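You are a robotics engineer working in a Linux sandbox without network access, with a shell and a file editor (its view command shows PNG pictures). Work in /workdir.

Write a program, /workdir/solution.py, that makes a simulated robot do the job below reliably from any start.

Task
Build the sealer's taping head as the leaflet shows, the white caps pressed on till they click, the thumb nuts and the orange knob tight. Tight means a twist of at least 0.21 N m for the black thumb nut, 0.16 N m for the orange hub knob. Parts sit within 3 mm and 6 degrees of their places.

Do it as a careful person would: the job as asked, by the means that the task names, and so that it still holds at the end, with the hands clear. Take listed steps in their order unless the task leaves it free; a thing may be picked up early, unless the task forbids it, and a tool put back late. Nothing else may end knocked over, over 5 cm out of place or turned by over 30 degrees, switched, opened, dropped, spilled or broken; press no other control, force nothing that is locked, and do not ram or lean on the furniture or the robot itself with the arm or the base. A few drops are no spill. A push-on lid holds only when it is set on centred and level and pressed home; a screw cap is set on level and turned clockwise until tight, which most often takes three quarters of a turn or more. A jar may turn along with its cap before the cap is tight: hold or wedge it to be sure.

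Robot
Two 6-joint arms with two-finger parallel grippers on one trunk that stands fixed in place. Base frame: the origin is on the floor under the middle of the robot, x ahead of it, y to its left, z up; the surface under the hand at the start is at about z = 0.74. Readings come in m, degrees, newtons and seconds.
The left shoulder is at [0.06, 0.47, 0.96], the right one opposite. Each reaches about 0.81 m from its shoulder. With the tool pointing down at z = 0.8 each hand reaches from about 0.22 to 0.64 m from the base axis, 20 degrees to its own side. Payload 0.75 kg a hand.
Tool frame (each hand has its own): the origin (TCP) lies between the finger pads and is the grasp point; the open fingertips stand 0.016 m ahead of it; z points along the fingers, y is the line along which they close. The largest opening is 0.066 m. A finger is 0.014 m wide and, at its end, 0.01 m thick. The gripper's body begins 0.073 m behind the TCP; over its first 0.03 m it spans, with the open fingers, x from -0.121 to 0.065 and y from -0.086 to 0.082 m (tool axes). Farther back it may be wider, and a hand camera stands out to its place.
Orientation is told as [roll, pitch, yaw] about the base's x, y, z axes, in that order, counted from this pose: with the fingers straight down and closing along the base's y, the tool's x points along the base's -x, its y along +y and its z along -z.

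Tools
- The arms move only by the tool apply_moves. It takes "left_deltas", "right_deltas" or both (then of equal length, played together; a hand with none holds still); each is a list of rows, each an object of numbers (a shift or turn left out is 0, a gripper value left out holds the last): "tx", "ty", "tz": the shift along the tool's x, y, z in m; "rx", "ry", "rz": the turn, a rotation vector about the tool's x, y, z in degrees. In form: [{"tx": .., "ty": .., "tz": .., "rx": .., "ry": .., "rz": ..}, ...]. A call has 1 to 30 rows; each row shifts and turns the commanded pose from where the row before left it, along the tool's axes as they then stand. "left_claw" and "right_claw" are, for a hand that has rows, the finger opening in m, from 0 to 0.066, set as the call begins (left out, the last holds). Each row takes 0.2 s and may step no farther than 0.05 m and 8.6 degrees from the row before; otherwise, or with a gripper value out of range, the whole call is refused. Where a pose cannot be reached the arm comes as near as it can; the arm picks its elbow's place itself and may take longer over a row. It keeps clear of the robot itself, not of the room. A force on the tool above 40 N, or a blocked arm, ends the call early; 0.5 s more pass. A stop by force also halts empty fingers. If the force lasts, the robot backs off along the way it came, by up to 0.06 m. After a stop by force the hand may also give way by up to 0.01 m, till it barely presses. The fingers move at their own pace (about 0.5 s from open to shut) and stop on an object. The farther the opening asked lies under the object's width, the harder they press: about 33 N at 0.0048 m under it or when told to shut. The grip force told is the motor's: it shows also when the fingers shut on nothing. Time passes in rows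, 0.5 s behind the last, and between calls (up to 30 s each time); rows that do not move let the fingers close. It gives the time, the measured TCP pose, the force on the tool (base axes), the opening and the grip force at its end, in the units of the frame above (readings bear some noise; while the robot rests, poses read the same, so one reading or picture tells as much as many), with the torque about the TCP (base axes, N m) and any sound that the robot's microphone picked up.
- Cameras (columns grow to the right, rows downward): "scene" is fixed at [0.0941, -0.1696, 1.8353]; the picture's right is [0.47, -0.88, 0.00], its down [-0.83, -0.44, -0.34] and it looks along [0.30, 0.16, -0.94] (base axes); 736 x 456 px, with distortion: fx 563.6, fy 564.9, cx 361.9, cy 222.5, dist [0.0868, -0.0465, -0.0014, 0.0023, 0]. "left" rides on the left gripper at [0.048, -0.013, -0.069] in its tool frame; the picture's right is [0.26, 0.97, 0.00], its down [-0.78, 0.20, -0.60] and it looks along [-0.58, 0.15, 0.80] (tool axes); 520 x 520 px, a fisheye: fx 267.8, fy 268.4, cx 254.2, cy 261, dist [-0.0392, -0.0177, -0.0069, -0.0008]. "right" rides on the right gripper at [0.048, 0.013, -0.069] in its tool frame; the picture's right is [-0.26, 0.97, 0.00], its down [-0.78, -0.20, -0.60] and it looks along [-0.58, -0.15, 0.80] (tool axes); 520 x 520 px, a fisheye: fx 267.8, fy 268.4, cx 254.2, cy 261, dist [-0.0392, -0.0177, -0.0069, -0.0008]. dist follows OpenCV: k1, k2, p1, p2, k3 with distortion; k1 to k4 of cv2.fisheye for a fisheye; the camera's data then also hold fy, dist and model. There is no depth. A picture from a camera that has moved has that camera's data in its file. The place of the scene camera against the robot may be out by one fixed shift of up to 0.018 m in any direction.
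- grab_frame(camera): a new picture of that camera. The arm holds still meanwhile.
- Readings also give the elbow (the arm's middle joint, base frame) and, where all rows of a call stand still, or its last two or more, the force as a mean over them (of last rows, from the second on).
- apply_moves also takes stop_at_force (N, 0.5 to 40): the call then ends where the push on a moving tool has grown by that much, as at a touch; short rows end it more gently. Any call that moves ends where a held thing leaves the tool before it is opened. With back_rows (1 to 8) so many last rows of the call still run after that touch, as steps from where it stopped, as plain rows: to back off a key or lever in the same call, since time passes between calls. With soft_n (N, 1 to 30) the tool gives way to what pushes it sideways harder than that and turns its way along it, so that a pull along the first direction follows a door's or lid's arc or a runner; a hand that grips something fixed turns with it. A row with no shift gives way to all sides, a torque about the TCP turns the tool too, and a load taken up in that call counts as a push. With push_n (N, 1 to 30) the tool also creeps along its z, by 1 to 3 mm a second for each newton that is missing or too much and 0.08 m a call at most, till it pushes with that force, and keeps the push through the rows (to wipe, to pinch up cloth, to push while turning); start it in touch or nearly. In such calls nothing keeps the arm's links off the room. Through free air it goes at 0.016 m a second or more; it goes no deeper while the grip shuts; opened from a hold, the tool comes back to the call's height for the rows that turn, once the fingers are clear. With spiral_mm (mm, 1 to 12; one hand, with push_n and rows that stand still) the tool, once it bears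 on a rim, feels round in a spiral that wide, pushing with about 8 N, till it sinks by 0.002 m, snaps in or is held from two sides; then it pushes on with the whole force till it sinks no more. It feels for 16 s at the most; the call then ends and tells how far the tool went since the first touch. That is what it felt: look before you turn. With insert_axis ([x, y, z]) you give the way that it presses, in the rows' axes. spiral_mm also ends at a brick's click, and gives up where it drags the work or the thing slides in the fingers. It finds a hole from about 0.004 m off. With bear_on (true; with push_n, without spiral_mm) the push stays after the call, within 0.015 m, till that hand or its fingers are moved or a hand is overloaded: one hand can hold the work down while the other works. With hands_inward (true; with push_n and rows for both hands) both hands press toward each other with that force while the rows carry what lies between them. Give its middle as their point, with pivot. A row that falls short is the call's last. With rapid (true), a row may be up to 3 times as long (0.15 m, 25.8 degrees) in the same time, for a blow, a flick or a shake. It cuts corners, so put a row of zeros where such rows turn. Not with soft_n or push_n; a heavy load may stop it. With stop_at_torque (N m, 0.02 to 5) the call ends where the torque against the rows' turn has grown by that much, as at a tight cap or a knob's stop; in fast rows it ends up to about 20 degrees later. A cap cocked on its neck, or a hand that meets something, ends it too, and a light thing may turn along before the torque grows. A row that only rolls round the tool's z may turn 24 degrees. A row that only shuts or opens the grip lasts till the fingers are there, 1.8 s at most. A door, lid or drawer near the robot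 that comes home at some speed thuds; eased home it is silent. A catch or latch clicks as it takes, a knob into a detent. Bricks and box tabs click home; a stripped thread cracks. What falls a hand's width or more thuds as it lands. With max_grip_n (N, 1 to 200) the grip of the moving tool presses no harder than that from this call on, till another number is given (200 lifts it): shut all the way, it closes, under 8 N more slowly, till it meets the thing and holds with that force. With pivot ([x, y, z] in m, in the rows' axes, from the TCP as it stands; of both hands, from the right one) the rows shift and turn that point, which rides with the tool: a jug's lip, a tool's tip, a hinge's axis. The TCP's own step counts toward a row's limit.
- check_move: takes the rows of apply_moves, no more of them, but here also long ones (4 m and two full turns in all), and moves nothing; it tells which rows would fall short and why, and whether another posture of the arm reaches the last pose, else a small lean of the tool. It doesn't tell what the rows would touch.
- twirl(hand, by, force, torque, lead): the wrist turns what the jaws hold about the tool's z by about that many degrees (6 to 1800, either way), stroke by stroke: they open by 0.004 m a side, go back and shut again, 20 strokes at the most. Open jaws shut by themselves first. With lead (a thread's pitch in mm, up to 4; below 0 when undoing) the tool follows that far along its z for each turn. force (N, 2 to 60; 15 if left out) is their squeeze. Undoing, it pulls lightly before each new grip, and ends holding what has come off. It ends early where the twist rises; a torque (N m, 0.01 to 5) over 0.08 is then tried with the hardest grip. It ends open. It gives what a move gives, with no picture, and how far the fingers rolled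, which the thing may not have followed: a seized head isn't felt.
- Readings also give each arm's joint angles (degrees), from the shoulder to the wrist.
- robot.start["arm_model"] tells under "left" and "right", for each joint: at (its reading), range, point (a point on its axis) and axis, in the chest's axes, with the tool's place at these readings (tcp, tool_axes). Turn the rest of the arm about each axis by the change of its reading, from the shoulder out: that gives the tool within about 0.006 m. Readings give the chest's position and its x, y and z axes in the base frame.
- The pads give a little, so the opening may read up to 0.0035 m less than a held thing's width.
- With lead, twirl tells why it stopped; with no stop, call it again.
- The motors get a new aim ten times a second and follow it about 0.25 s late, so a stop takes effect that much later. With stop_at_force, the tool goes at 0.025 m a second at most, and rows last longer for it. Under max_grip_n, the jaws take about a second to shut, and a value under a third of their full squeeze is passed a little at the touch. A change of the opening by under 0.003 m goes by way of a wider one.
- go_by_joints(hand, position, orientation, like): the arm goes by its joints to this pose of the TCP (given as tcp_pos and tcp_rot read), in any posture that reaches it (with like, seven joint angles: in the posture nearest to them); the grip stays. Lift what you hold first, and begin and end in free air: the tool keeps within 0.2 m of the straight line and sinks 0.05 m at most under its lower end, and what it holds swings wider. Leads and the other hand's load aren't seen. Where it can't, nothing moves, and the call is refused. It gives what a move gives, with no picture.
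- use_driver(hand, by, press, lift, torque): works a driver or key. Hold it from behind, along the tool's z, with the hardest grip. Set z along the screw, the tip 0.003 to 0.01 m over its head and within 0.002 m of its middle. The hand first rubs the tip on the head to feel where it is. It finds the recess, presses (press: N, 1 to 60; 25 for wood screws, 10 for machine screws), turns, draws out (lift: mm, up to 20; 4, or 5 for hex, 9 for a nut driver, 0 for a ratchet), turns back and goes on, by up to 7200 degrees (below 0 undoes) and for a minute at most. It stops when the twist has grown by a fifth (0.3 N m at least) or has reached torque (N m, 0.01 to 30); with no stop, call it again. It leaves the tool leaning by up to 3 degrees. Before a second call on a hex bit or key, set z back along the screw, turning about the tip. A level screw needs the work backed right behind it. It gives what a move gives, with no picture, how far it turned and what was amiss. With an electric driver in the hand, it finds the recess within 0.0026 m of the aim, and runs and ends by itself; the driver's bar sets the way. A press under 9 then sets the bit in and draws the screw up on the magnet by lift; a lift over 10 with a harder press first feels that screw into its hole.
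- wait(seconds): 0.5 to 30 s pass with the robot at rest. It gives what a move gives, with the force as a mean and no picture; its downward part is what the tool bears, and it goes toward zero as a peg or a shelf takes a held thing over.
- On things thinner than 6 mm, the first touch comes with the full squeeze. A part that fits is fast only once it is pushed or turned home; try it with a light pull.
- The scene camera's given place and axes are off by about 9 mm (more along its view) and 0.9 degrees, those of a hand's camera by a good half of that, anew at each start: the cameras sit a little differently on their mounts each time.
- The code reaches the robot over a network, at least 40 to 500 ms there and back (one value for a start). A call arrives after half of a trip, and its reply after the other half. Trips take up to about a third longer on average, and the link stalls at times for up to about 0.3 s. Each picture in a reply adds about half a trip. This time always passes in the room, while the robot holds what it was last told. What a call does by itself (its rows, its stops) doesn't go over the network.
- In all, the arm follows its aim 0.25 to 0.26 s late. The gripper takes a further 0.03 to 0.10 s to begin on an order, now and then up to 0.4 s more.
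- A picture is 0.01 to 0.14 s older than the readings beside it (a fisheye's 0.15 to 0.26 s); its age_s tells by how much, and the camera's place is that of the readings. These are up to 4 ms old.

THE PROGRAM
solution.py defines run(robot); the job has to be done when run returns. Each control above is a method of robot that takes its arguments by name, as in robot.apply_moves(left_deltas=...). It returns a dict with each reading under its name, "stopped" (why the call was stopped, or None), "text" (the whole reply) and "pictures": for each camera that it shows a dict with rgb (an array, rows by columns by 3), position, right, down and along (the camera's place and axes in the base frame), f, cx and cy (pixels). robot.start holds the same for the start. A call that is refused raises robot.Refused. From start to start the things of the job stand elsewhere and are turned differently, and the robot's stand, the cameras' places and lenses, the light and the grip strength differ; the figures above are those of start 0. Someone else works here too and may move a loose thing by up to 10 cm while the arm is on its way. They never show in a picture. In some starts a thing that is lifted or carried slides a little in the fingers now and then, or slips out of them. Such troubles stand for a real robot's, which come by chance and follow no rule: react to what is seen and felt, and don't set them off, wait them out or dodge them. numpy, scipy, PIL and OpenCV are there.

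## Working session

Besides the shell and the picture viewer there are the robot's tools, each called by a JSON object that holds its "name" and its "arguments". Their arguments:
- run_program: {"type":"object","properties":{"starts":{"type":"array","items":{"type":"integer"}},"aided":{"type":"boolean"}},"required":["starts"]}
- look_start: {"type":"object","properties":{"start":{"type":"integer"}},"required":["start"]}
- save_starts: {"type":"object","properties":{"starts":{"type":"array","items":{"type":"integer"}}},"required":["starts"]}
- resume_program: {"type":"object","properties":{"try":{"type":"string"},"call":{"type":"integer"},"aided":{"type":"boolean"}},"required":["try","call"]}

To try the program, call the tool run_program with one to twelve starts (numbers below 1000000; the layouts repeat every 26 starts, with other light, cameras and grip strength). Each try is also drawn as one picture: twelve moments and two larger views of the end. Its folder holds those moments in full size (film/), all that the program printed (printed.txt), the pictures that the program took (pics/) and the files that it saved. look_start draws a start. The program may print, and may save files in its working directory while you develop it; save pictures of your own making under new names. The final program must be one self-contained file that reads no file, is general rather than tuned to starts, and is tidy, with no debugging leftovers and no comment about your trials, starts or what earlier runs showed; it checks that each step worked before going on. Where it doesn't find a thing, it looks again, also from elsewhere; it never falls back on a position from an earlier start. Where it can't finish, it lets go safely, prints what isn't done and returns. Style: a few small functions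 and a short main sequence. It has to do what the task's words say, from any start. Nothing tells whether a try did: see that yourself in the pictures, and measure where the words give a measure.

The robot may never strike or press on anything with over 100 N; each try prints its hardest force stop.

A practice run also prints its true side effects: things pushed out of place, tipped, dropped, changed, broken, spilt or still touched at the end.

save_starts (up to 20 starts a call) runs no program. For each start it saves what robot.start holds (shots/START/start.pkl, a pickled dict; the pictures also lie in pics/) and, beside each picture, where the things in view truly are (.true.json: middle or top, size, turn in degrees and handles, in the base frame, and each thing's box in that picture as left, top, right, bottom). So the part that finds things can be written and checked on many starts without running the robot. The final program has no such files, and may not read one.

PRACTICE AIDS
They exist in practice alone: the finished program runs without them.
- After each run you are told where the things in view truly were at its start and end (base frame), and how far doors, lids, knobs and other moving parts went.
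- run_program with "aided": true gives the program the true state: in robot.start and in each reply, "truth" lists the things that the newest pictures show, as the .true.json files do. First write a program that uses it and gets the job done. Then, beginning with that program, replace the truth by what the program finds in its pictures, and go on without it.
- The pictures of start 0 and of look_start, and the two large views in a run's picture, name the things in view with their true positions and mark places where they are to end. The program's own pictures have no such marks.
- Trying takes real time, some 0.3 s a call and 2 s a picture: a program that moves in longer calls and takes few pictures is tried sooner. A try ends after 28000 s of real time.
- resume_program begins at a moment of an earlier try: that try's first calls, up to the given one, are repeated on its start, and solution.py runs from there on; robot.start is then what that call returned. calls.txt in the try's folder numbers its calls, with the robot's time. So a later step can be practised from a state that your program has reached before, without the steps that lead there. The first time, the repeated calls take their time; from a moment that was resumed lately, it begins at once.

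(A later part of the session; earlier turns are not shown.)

```bash
cd /workdir; ls; ls runs | tail -20; wc -l src/*.py dev/*.py
```

```text
build.py
dev
ex1.py
ex2.py
ex3.py
ex4.py
lg.sh
lib0.py
pics
runs
shots
solution.py
src
start0
tmp
009_start18
009_start19
009_start20
009_start21
009_start22
009_start24
009_start5
009_start6
010_start0
010_start1
011_start0
011_start2
012_start0
012_start1
012_start11
012_start14
012_start16
012_start2
012_start4
012_start9
  185 src/a_base.py
   60 src/b_parts.py
  217 src/c_view.py
   60 src/d_hand.py
  103 src/e_kinematics.py
  207 src/f_find.py
  240 src/g_plan.py
  190 src/h_arm.py
  172 src/i_bench.py
  255 src/j_skills.py
   93 dev/log.py
   27 dev/play1.py
   34 dev/survey1.py
   12 dev/try1.py
   12 dev/try2.py
 1867 total
```

```bash
cd /workdir; cat src/a_base.py src/b_parts.py
```

```text
"""Builds the sealer's taping head. Lengths are in mm and angles in degrees throughout."""
from collections import namedtuple

import cv2
import numpy as np
from scipy.optimize import least_squares
from scipy.spatial.transform import Rotation

cv2.setNumThreads(1)


# ---------------------------------------------------------------- poses

def pose(xyz=(0, 0, 0), rot=np.eye(3)):
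    T = np.eye(4)
    T[:3, :3], T[:3, 3] = rot, xyz
    return T


def turn(axes, degrees):
    return Rotation.from_euler(axes, degrees, degrees=True).as_matrix()


def spin(vector):
    return Rotation.from_rotvec(vector, degrees=True).as_matrix()


def spin_of(rot):
    return Rotation.from_matrix(rot).as_rotvec(degrees=True)


def inv(T):
    return pose(-T[:3, :3].T @ T[:3, 3], T[:3, :3].T)


def put(T, points):
    return np.asarray(points) @ T[:3, :3].T + T[:3, 3]


def length(v):
    return np.sqrt(np.square(v).sum(-1))


def unit(v):
    return v / np.maximum(length(v), 1e-9)[..., None]


def ramp(x, zero, one):
    return np.clip((x - zero) / (one - zero), 0, 1)


def grid(*ranges):
    return np.stack(np.meshgrid(*ranges, indexing='ij'), -1).astype(np.float32)


# ---------------------------------------------------------------- shapes

# An upright prism: the rectangle of half sizes hx, hy around (x, y), grown by the radius r.
Solid = namedtuple('Solid', 'colour r z0 z1 x y hx hy yaw', defaults=(0, 0, 0, 0, 0))
FLUSH = ('hole', 'bush', 'core')
CORNERS = np.array([(1, 1), (-1, 1), (-1, -1), (1, -1), (1, 1)])


def outline(solid, step):
    """Points round a prism's cross-section and their outward normals, in the prism's own axes."""
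    corners, points, normals = CORNERS * (solid.hx, solid.hy), [], []
    for k in range(4):
        n = int(round(np.pi / 2 * solid.r / step))
        angle = (k + (np.arange(n) + .5) / max(n, 1)) * np.pi / 2
        normals.append(np.c_[np.cos(angle), np.sin(angle)])
        points.append(corners[k] + solid.r * normals[-1])
        n = int(length(corners[k + 1] - corners[k]) / step)
        along = (np.arange(n)[:, None] + .5) / max(n, 1)
        normals.append(np.tile(np.roll([(0, 1), (-1, 0), (0, -1), (1, 0)], -k, 0)[0], (n, 1)))
        points.append(corners[k] * (1 - along) + corners[k + 1] * along + solid.r * normals[-1])
    return np.vstack(points), np.vstack(normals)


def surface(solid, step=2):
    """Points all over a prism, in its own axes."""
    ring = outline(solid, min(step, solid.r))[0]
    face = grid(*(np.arange(-half, half, step) for half in (solid.hx + solid.r, solid.hy + solid.r))).reshape(-1, 2)
    face = face[length(np.maximum(abs(face) - (solid.hx, solid.hy), 0)) < solid.r]
    levels = np.linspace(solid.z0, solid.z1, int((solid.z1 - solid.z0) / step) + 2)
    return np.vstack([np.c_[points, np.full(len(points), z)]
                      for points, heights in ((ring, levels), (face, levels[[0, -1]])) for z in heights])


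class Shape:
    """A rigid body made of prisms, with sample points on its rims and along its rounded sides."""

    def __init__(self, *solids):
        self.solids = solids
        self.frames = np.array([pose((s.x, s.y, 0), turn('z', s.yaw)) for s in solids])
        self.sizes = np.array([(s.r, s.z0, s.z1, s.hx, s.hy) for s in solids], float)
        self.flush = np.array([s.colour in FLUSH for s in solids])
        self.colours = np.array([s.colour for s in solids])
        rims, sides = [], []
        for k, (s, frame) in enumerate(zip(solids, self.frames)):
            points, normals = outline(s, np.clip((s.r + max(s.hx, s.hy)) / 8, 1.2, 4))
            ones, rot = np.ones(len(points)), frame[:3, :3]
            for z, up in ((s.z1, 1), (s.z0, -1)):
                rims.append(np.c_[put(frame, np.c_[points, z * ones]), normals @ rot.T[:2], up * ones, k * ones])
            for sx, sy in {tuple(c * np.sign((s.hx, s.hy))) for c in CORNERS} if not self.flush[k] else ():
                sides += [(*put(frame, (sx * s.hx, sy * s.hy, z)), *sx * rot[:2, 0], *sy * rot[:2, 1], way, k)
                          for z in np.arange(s.z0 + 1.5, s.z1 - 1, 2) for way in (-1, 1)]
        self.rims, self.sides = np.vstack(rims), np.array(sides).reshape(-1, 9)
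        low, high = self.rims[:, :3].min(0), self.rims[:, :3].max(0)
        self.centre, self.radius = (low + high) / 2, length(high - low) / 2
        self.skin = np.vstack([put(frame, surface(s)) for s, frame in zip(solids, self.frames) if s.colour not in FLUSH])
        for s in solids:
            if s.colour == 'hole' and s.r > 10:
                self.skin = self.skin[length(self.skin[:, :2]) > s.r]

    def distance(self, points):
        """How far the points are from the body, below zero inside it."""
        least = np.inf
        for (r, z0, z1, hx, hy), frame in zip(self.sizes[~self.flush], self.frames[~self.flush]):
            local = put(inv(frame), points)
            across = abs(local[..., :2]) - (hx, hy)
            across = length(np.maximum(across, 0)) + np.minimum(across.max(-1), 0) - r
            along = np.maximum(z0 - local[..., 2], local[..., 2] - z1)
            outside = np.hypot(np.maximum(across, 0), np.maximum(along, 0))
            least = np.minimum(least, outside + np.minimum(np.maximum(across, along), 0))
        return least

    def probes(self, rot):
        """For the body turned by rot: low points just inside its parts of the main colour, and points beside it."""
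        points, side, up, owner = np.split(self.rims, (3, 6, 7), 1)
        owner = owner[:, 0].astype(int)
        main, depth = self.colours[owner] == self.colours[0], np.diff(self.sizes[owner, 1:3]) * up * (0, 0, 1)
        inside, outside = (np.vstack([(points + step * side - d)[main] for d in (unit(depth), depth / 3)]) for step in (-2, 5))
        outside = np.vstack([outside, (points - 3 * side + 6 * unit(depth))[main]])
        beside = abs(np.vstack([side[main], side[main], unit(depth)[main]]) @ rot[2]) < .75
        inside, outside = inside @ rot.T, outside[beside & (self.distance(outside) > 3)] @ rot.T
        if self.colours[0] == 'steel':
            inside = inside[inside[:, 2] > inside[:, 2].max() - 4]
        top = (points @ rot[2]).min() + 66
        return [np.random.default_rng(0).permutation(a[a[:, 2] < top])[:80] for a in (inside, outside)]

    def edges(self, eye):
        """The edge points that face the eye: place, outward normal, prism, and whether it is an outline."""
        points, side, up, owner = np.split(self.rims, (3, 6, 7), 1)
        owner, sight = owner[:, 0].astype(int), eye - points
        face, flank = sight[:, 2] * up[:, 0] > 0, ((sight * side).sum(1) > 0) & ~self.flush[owner]
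        normals = unit(np.cross(sight, np.cross((0, 0, 1), side)))
        normals *= np.sign((normals * np.where(face[:, None], side, up * (0, 0, 1))).sum(1))[:, None]
        rims = [a[face | flank] for a in (points, normals, owner, face != flank)]
        centres, first, second, way, owner = np.split(self.sides, (3, 5, 7, 8), 1)
        owner, sight = owner[:, 0].astype(int), eye[:2] - centres[:, :2]
        radius = self.sizes[owner, 0]
        angle = np.arctan2(sight[:, 1], sight[:, 0]) + way[:, 0] * np.arccos(np.minimum(radius / length(sight), 1))
        normals = np.c_[np.cos(angle), np.sin(angle), 0 * angle]
        keep = (radius < length(sight)) & ((normals[:, :2] * first).sum(1) >= 0) & ((normals[:, :2] * second).sum(1) >= 0)
        sides = [a[keep] for a in (centres + radius[:, None] * normals, normals, owner, keep)]
        return [np.concatenate(pair) for pair in zip(rims, sides)]

    def hides(self, eye, points, owner=-1):
        """Which of the points lie behind or inside the body, seen from the eye."""
        r, z0, z1, hx, hy = self.sizes.T[..., None]
        start = np.einsum('kji,kj->ki', self.frames[:, :3, :3], eye - self.frames[:, :3, 3])[:, None]
        way = (points - eye) @ self.frames[:, :3, :3]
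        slab = (np.array([z0 + .3, z1 - .3]) - start[..., 2]) / (way[..., 2] + 1e-9)
        enter, leave = np.maximum(slab.min(0), 0), np.minimum(slab.max(0), 1)
        half, start, way = np.stack([hx, hy], -1), start[..., :2], way[..., :2]
        scaled = way / (half + r[..., None]) ** 2
        nearest = np.clip(-(start * scaled).sum(-1) / ((way * scaled).sum(-1) + 1e-9), enter, leave)
        inside = length(np.maximum(abs(start + nearest[..., None] * way) - half, 0)) < r - .3
        other = np.arange(len(r))[:, None] != owner
        return ((enter < leave) & inside & other)[~self.flush].any(0)


class Thing:
    """A body of one of the known kinds at a pose in the base frame."""

    def __init__(self, kind, T):
        self.kind, self.T, self.loose, self.support, self.level = kind, T, kind not in FURNITURE, 0, False

    @property
    def shape(self):
        return SHAPES[self.kind]

    @property
    def centre(self):
        return put(self.T, self.shape.centre)


# ---------------------------------------------------------------- the parts, each with z = 0 at its foot

TABLE = 740
POSTS = [(38, 134), (38, -134), (-39, 12)]
AXLES = [(37, 58), (27, 0), (33, -58)]
PIVOTS = [(-15, 100), (-15, -100)]
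MAST = (135, -30)
AXLE_AT, BLACK_PIN_AT, BLUE_PIN_AT, LINK_HOLE_AT = 85, -32, 34.5, 103


def roller(colour, radius, height, bore, *more):
    return Shape(Solid(colour, radius, 0, height), Solid('hole', bore, 0, height), *more)


def rubber_roller(colour):
    return Shape(Solid(colour, 24, 1.2, 48.8), Solid('bush', 10.4, 0, 50), Solid('hole', 5.6, 0, 50))


def swing_arm(colour, pin):
    tail = min(pin, 0)
    return Shape(Solid(colour, 8.9, 0, 5.8, (AXLE_AT + tail) / 2, 0, (AXLE_AT - tail) / 2),
                 Solid(colour, 10.9, 0, 55.8), Solid('hole', 5.8, 0, 55.8),
                 Solid('steel', 4.9, 6, 57.6, AXLE_AT), Solid('steel', 2.7, 58, 65.6, AXLE_AT),
                 Solid('steel', 5.8, 6, 13.8, pin), Solid('steel', 2.9, 14, 28.5, pin))


SHAPES = {
    'plate': Shape(
        Solid('yellow', 8, 12.3, 15.8, 0, 0, 47, 142), Solid('grey', 1, 0, 11.8, 0, 0, 49, 179),
        Solid('grey', 8, 12, 15.8, 102, -30, 46, 14), Solid('steel', 3.8, 16, 91.5, *MAST),
        *(Solid('steel', 3.8, 16, 87.7, *at) for at in POSTS),
        *(Solid('steel', 3.9, 16, 71.6, *at) for at in AXLES),
        *(Solid('steel', 4.9, 16, 71.7, *at) for at in PIVOTS),
        *(Solid('steel', 2.4, 16, 25.4, x, side * y) for x, y in ((-28, 74.5), (-43.5, 99.5)) for side in (1, -1)),
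        *(Solid('steel', 2, 16, 20.2, 3, side * 160.5, 6, 13.5) for side in (1, -1))),
    'board': Shape(Solid('wood', .5, 0, 9.5, 0, 0, 164, 99),
                   *(Solid('wood', 2.6, 9.5, 27.5, x, y) for x in (0, 66, 132) for y in (-66, 0, 66) if x or y > 0)),
    'leaflet': Shape(Solid('white', .5, 0, 1, 0, 0, 149.5, 209.5)),
    'rack': Shape(*(Solid('white', 1, 0, 15.3, x, 0, 6, 84) for x in (65, -65)), Solid('white', .5, 0, 4, 0, 0, 60, 11.3)),
    'cover': Shape(
        Solid('yellow', 8, 0, 3.8, 0, 0, 47, 142), Solid('ruddy', 6, 4, 16, 10), Solid('ruddy', 10.9, 16, 33.6, 10),
        Solid('bush', 1, 3.5, 3.9, -27, -79, 12, 33), *(Solid('hole', 4.6, 0, 3.8, *at) for at in POSTS)),
    'roll': Shape(Solid('brown', 57.9, 0, 48), Solid('core', 40.5, 0, 48), Solid('hole', 37.6, 0, 48)),
    'hub': Shape(Solid('black', 44.9, 0, 3.6), Solid('black', 10.9, 3.6, 65.4), Solid('hole', 4.4, 0, 65.4),
                 *(Solid('black', 2, 3.6, 45.2, *turn('z', a)[:2, 0] * 22, 13, 0, a) for a in (90, 210, 330))),
    'black arm': swing_arm('black', BLACK_PIN_AT),
    'blue arm': swing_arm('blue', BLUE_PIN_AT),
    'link': Shape(Solid('grey', 8.9, 0, 8.8, 0, 0, LINK_HOLE_AT),
                  *(Solid('hole', 4.2, 0, 8.8, side * LINK_HOLE_AT) for side in (1, -1))),
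    'red roller': rubber_roller('red'),
    'black roller': rubber_roller('black'),
    'brass roller': roller('brass', 13.8, 53.3, 4.7),
    'white roller': roller('white', 11.9, 53.6, 4.6),
    'knob': Shape(Solid('orange', 17, 7, 19), Solid('orange', 9.4, 0, 7), Solid('hole', 4.3, 0, 19),
                  *(Solid('orange', 6, 7, 18.2, *turn('z', a)[:2, 0] * 13.4) for a in range(0, 360, 60))),
    'nut': Shape(Solid('black', 13.6, 6.5, 15.7), Solid('black', 8.9, 0, 6.5), Solid('hole', 4.2, 0, 15.7)),
    'cap': Shape(Solid('white', 8.9, 0, 12.1), Solid('hole', 3.6, 0, 8)),
    'tube': roller('steel', 7.9, 59.6, 4.4)}
```

```bash
cd /workdir; sed -n 40,60p src/b_parts.py; cat src/c_view.py src/d_hand.py
```

```text
    'leaflet': Shape(Solid('white', .5, 0, 1, 0, 0, 149.5, 209.5)),
    'rack': Shape(*(Solid('white', 1, 0, 15.3, x, 0, 6, 84) for x in (65, -65)), Solid('white', .5, 0, 4, 0, 0, 60, 11.3)),
    'cover': Shape(
        Solid('yellow', 8, 0, 3.8, 0, 0, 47, 142), Solid('ruddy', 6, 4, 16, 10), Solid('ruddy', 10.9, 16, 33.6, 10),
        Solid('bush', 1, 3.5, 3.9, -27, -79, 12, 33), *(Solid('hole', 4.6, 0, 3.8, *at) for at in POSTS)),
    'roll': Shape(Solid('brown', 57.9, 0, 48), Solid('core', 40.5, 0, 48), Solid('hole', 37.6, 0, 48)),
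    'hub': Shape(Solid('black', 44.9, 0, 3.6), Solid('black', 10.9, 3.6, 65.4), Solid('hole', 4.4, 0, 65.4),
                 *(Solid('black', 2, 3.6, 45.2, *turn('z', a)[:2, 0] * 22, 13, 0, a) for a in (90, 210, 330))),
    'black arm': swing_arm('black', BLACK_PIN_AT),
    'blue arm': swing_arm('blue', BLUE_PIN_AT),
    'link': Shape(Solid('grey', 8.9, 0, 8.8, 0, 0, LINK_HOLE_AT),
                  *(Solid('hole', 4.2, 0, 8.8, side * LINK_HOLE_AT) for side in (1, -1))),
    'red roller': rubber_roller('red'),
    'black roller': rubber_roller('black'),
    'brass roller': roller('brass', 13.8, 53.3, 4.7),
    'white roller': roller('white', 11.9, 53.6, 4.6),
    'knob': Shape(Solid('orange', 17, 7, 19), Solid('orange', 9.4, 0, 7), Solid('hole', 4.3, 0, 19),
                  *(Solid('orange', 6, 7, 18.2, *turn('z', a)[:2, 0] * 13.4) for a in range(0, 360, 60))),
    'nut': Shape(Solid('black', 13.6, 6.5, 15.7), Solid('black', 8.9, 0, 6.5), Solid('hole', 4.2, 0, 15.7)),
    'cap': Shape(Solid('white', 8.9, 0, 12.1), Solid('hole', 3.6, 0, 8)),
    'tube': roller('steel', 7.9, 59.6, 4.4)}


# ---------------------------------------------------------------- pictures

TABLE_RGB = np.array([96., 116., 100.])


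def colour_tables():
    """For each named colour, how well each of 64**3 white-balanced RGB values fits it."""
    rgb = np.indices((64, 64, 64)).reshape(3, -1).T.astype(np.float32) * 4 + 2
    hue, saturation, value = cv2.cvtColor(rgb[None], cv2.COLOR_RGB2HSV)[0].T
    light = rgb.mean(1) + 5
    warmth, greenness = (rgb[:, 0] - rgb[:, 2]) / light, (rgb[:, 1] - rgb[:, ::2].mean(1)) / light
    dark, neutral = ramp(light, 62, 48), ramp(greenness, .12, .08)

    def near(middle, half):
        return ramp(abs((hue - middle + 180) % 360 - 180), half + 5, half)

    tables = {
        'green': ramp(abs(warmth + .02), .16, .1) * (1 - neutral) * (1 - dark),
        'yellow': near(52, 9) * ramp(saturation, .5, .65) * ramp(value, 70, 110),
        'brass': near(50, 16) * ramp(saturation, .4, .52) * ramp(value, 25, 40),
        'red': near(3, 10) * ramp(saturation, .45, .6) * ramp(value, 40, 60),
        'orange': near(21, 6) * ramp(saturation, .58, .7) * ramp(value, 80, 120),
        'blue': near(222, 15) * ramp(saturation, .2, .35) * ramp(value, 30, 45),
        'wood': near(31, 8) * ramp(saturation, .25, .33) * ramp(saturation, .68, .58) * ramp(value, 60, 85),
        'brown': np.maximum(ramp(warmth, .05, .14) * ramp(light, 150, 125), dark) * ramp(abs(warmth - .2), .45, .35),
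        'black': np.maximum(ramp(light, 100, 80) * neutral, dark) * ramp(abs(warmth) * light, 24, 14),
        'white': ramp(light, 70, 110) * ramp(abs(warmth), .42, .3) * neutral,
        'grey': ramp(light, 55, 75) * ramp(abs(warmth), .35, .22) * neutral,
        'steel': 1 + 0 * value, 'hole': 1 + 0 * value}
    return dict(tables, bush=tables['white'], core=tables['wood'], ruddy=np.maximum(tables['red'], tables['orange']))


COLOURS = colour_tables()


class View:
    """A white-balanced picture of a hand's fisheye camera and the camera's pose T."""

    def __init__(self, picture, gain=np.ones(3)):
        self.lens = [np.array(v, np.float32) for v in (
            (picture['f'], picture['fy']), (picture['cx'], picture['cy']), picture['dist'])]
        self.T = pose(1000 * np.array(picture['position']), np.array([picture[k] for k in ('right', 'down', 'along')]).T)
        self.T[:3, :3] = spin(spin_of(self.T[:3, :3]))
        rgb = np.ascontiguousarray(picture['rgb'])
        hue, saturation, value = cv2.split(cv2.cvtColor(rgb, cv2.COLOR_RGB2HSV))
        table = (hue > 45) & (hue < 100) & (saturation > 20) & (value > 45)
        self.gain = TABLE_RGB / np.median(rgb[table], 0) if table.mean() > .02 else gain
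        self.rgb = cv2.GaussianBlur(rgb * self.gain.astype(np.float32), (0, 0), .6)
        self.code = np.minimum(self.rgb / 4, 63).astype(np.int32) @ np.array((4096, 64, 1), np.int32)
        self.lit = np.zeros(rgb.shape[:2], np.uint8)
        self.lit[5:-5, 5:-5] = cv2.circle(self.lit.copy(), tuple(map(int, self.lens[1])), 270, 1, -1)[5:-5, 5:-5]
        self.clear = self.lit

    @property
    def eye(self):
        return self.T[:3, 3]

    def pixels(self, points):
        focus, centre, k = self.lens
        local = ((points - self.eye) @ self.T[:3, :3]).astype(np.float32)
        radius = np.hypot(local[..., 0], local[..., 1]) + 1e-6
        angle = np.minimum(np.arctan2(radius, local[..., 2]), 1.4)
        a2 = angle * angle
        scale = angle * (1 + a2 * (k[0] + a2 * (k[1] + a2 * (k[2] + a2 * k[3])))) / radius
        return local[..., :2] * scale[..., None] * focus + centre

    def at(self, image, pixels):
        index = np.clip(np.rint(pixels), 0, np.array(image.shape[1::-1]) - 1).astype(np.int32)
        return image[index[..., 1], index[..., 0]]

    def blank(self, bodies, margin):
        """Leaves the convex hulls of these sets of points, and nothing else, out of all measurements."""
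        self.clear = self.lit.copy()
        for points in bodies:
            hull = cv2.convexHull(np.rint(self.pixels(points)).astype(np.int32))
            cv2.fillConvexPoly(self.clear, hull, 0)
            cv2.polylines(self.clear, [hull], True, 0, 2 * margin)


# Edge points of a model, and for each the picture's edges across it: their offsets in pixels and strengths.
Trace = namedtuple('Trace', 'points normals scale offsets strengths')


def visible_edges(view, thing, scene):
    """The thing's edge points that no other thing of the scene and no finger hides."""
    eye = put(inv(thing.T), view.eye)
    points, normals, owner, outer = thing.shape.edges(eye)
    seen = ~thing.shape.hides(eye, points, owner)
    points, normals = put(thing.T, points), normals @ thing.T[:3, :3].T
    seen &= view.at(view.clear, view.pixels(points)) > 0
    sight = thing.centre - view.eye
    for other in scene:
        apart = other.centre - view.eye
        apart = length(apart - sight * np.clip(apart @ sight / (sight @ sight), 0, 1))
        if other is not thing and apart < other.shape.radius + thing.shape.radius:
            back = inv(other.T)
            seen[seen] = ~other.shape.hides(put(back, view.eye), put(back, points[seen]))
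    return points[seen], normals[seen], thing.shape.colours[owner[seen]], outer[seen]


def trace(view, points, normals, colours, outer, reach):
    """Looks for the edges of the right colour in the picture, up to reach pixels to both sides of each point."""
    if not len(points):
        return Trace(points, normals, np.ones(0), *np.zeros((2, 0, 2 * reach + 1)))
    pixels = view.pixels(points)
    along = unit(view.pixels(points + .3 * np.cross(unit(points - view.eye), normals)) - pixels)
    across = along[:, ::-1] * np.float32((1, -1))
    scale = ((view.pixels(points + .3 * normals) - pixels) * across).sum(1) / .3
    across *= np.sign(scale)[:, None]
    steps = np.arange(-reach - 2, reach + 3, dtype=np.float32)
    line = pixels[:, None] + steps[:, None] * across[:, None]
    one, two = (cv2.remap(view.rgb, line + side * along[:, None], None, cv2.INTER_LINEAR) for side in (-.7, .7))
    change = (one + two)[:, 2:] - (one + two)[:, :-2]
    slope, skew = length(change) / 4, length(one - two)[:, 2:-2] / 1.4
    before, peak, after = slope[:, :-2], slope[:, 1:-1], slope[:, 2:]
    offsets = steps[2:-2] + np.clip((after - before) / (2 * (2 * peak - before - after) + 1e-6), -.5, .5)
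    strengths = (peak >= before) * (peak > after) * peak ** 2 / (peak ** 2 + 2 * skew ** 2 + 25)
    code, member = view.at(view.code, line), np.empty(line.shape[:2], np.float32)
    for colour in set(colours):
        member[colours == colour] = COLOURS[colour][code[colours == colour]]
    inside, outside = member[:, :-4], member[:, 4:]
    plain, hole = np.isin(colours, ('steel', 'hole'))[:, None], (colours == 'hole')[:, None]
    strengths *= np.where(plain, .7, inside * np.where(outer[:, None], 1 - .7 * outside, .6 * outside))
    strengths *= (~hole | (change[:, 1:-1].sum(-1) > 0)) * view.at(view.clear, line[:, 2:-2])
    return Trace(points, normals, abs(scale), offsets, strengths)


def match(found, expected, blur):
    """For each point the edge that best fits the expected offset: how far it is from that, and its weight."""
    miss = found.offsets - expected[:, None]
    weight = found.strengths / (1 + (miss / blur) ** 2) ** 2
    rows, best = np.arange(len(miss)), weight.argmax(1)
    return miss[rows, best], weight[rows, best]


def align(look, frame, spread, reach):
    """The rigid motion that brings a model onto its edges in the pictures.

    look(motion, reach) traces the moved model. The motion is about the given frame, whose three shifts and
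    three turns are expected to stay within spread. Also gives the motion's six numbers and their information."""
    x, prior = np.zeros(6), np.diag(np.array(spread, float) ** -2)
    motion, information = np.eye(4), prior
    for span in [r for r in (40, 20, 10, 5) if r < reach * 1.4] + [3, 2]:
        found = look(motion, span)
        normals, arms = found.normals @ frame[:3, :3], put(inv(frame), found.points) - x[:3]
        slopes = np.c_[normals, np.radians(np.cross(arms, normals))] * found.scale[:, None]
        step = np.zeros(6)
        for blur in span * np.array((1, .7, .5, .5)):
            miss, weight = match(found, slopes @ step, blur)
            weighted = slopes.T * weight / (1 + blur ** 2 / 2)
            information = weighted @ slopes + prior
            step += np.linalg.solve(information, weighted @ miss - prior @ (x + step))
        x += step
        motion = frame @ pose(x[:3], spin(x[3:])) @ inv(frame)
    return motion, x, information


def traced(things, views, scene, reach):
    traces = [trace(view, *visible_edges(view, thing, scene), reach) for view in views for thing in things]
    return Trace(*map(np.concatenate, zip(*traces)))


def fit_things(things, views, scene, spread, reach, frame=None):
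    """Moves things, as one body, to where the pictures show them; about the first's centre unless a frame is given."""
    starts = [thing.T for thing in things]

    def look(motion, span):
        for thing, start in zip(things, starts):
            thing.T = motion @ start
        return traced(things, views, scene, span)

    motion = align(look, pose(things[0].centre) if frame is None else frame, spread, reach)[0]
    for thing, start in zip(things, starts):
        thing.T = motion @ start


def search_fit(things, views, scene, spread, frame, offsets):
    """Fits things from where they are and from the most promising offsets (in the frame); keeps the best fit."""
    starts = [thing.T for thing in things]

    def shifted(offset):
        for thing, start in zip(things, starts):
            thing.T = frame @ offset @ inv(frame) @ start
        return things

    fits = []
    for k, offset in enumerate([np.eye(4)] + sorted(offsets, key=lambda o: -support(shifted(o), views, scene, 5)[0])[:3]):
        fit_things(shifted(offset), views, scene, spread, 10, frame)
        fits.append((*support(things, views, scene), .93 if k else 1, [thing.T for thing in things]))
    score, _, _, best = max(fits, key=lambda fit: fit[0] * fit[1] ** .5 * fit[2])
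    for thing, T in zip(things, best):
        thing.T = T
    return score


def fit_camera(view, things, scene, spread, reach):
    """Moves the camera to where the things, as the picture shows them, put it."""
    edges = [np.concatenate(part) for part in zip(*(visible_edges(view, thing, scene) for thing in things))]
    start = view.T

    def look(motion, span):
        view.T = inv(motion) @ start
        found = trace(view, *edges, span)
        return found._replace(points=put(motion, found.points), normals=found.normals @ motion[:3, :3].T)

    motion, _, information = align(look, pose(view.eye), spread, reach)
    view.T = inv(motion) @ start
    return information


def support(things, views, scene, reach=2):
    """How well the pictures bear out the things' edges (0 to 1), and how many edge points they show."""
    found = traced(things, views, scene, reach)
    count = len(found.points)
    return match(found, np.zeros(count), reach)[1].sum() / (count + 5), count


# ---------------------------------------------------------------- the hand, in tool axes

def line(a, b, n):
    return np.linspace(a, b, n, dtype=float)


def cage(*levels):
    """Points on the edges of a tapering box, whose levels are (z, x from, x to, y from, y to)."""
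    rings = np.array([[(x0, y0, z), (x1, y0, z), (x1, y1, z), (x0, y1, z)] for z, x0, x1, y0, y1 in levels], float)
    return np.vstack([line(rings, np.roll(rings, 1, 1), 5).reshape(-1, 3), line(rings[1:], rings[:-1], 5).reshape(-1, 3)])


FINGER = [cage((16.3, -1.5, 8.5, 0, 1.5), (-35, -19, 19, 4.5, 23)),
          cage((-35, -19, 19, 4.5, 23), (-42, -22, 27, 5, 25), (-54, -26, 28, 6, 27), (-73, -26, 22, 6, 27))]
FINGER_EDGES = [line((-2.3, .2, 13.9), (-22.6, 5.55, -45), 30), line((8.9, 2.2, 14.2), (18.5, 22, -32.4), 30),
                line((.5, 0, 16.3), (6.5, 0, 16.3), 5)]


def both_fingers(points, gap):
    return [(points + (0, gap / 2, 0)) * (1, side, 1) for side in (1, -1)]


def finger_edges(eye, gap):
    """Points on the outline of the open fingers, with outward normals."""
    points, normals = [], []
    for edge in FINGER_EDGES:
        for run, inner in zip(both_fingers(edge, gap), both_fingers(np.array((2, 5, -12)), gap)):
            normal = unit(np.cross(run - eye, run[-1] - run[0]))
            points.append(run)
            normals.append(normal * np.sign(((run - inner) * normal).sum(1))[:, None])
    return np.vstack(points), np.vstack(normals)


def true_mount(view, told, gap):
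    """The camera's true pose on the tool, found from where it sees the open fingers."""
    view.T, black = told, COLOURS['black'][view.code]
    points, normals = finger_edges(view.eye, gap)
    shift, steps = np.zeros(3), np.indices((11, 11, 11)).reshape(3, -1).T - 5
    for size in (3, 1):
        shifts = shift + size * steps
        inside, outside = (view.at(black, view.pixels(points + side * size * normals - shifts[:, None]))
                           for side in (-.7, .7))
        shift = shifts[np.argsort((outside - inside).mean(1))[:5]].mean(0)
    start = pose(shift) @ told

    def look(motion, span):
        view.T = inv(motion) @ start
        points, normals = finger_edges(view.eye, gap)
        found = trace(view, points, normals, np.full(len(points), 'black'), np.full(len(points), True), span)
        return found._replace(points=put(motion, points))

    return inv(align(look, pose(start[:3, 3]), (5, 5, 5, .2, .2, .2), 10)[0]) @ start


def blank_hand(view, tool, gap, only_front=False):
    """Masks the fingers in a view; only their front faces hide what is held between them."""
    parts = [part[part[:, 0] > 8] if only_front else part for part in FINGER]
    view.blank([put(tool, points) for part in parts for points in both_fingers(part, gap)], 3)
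```

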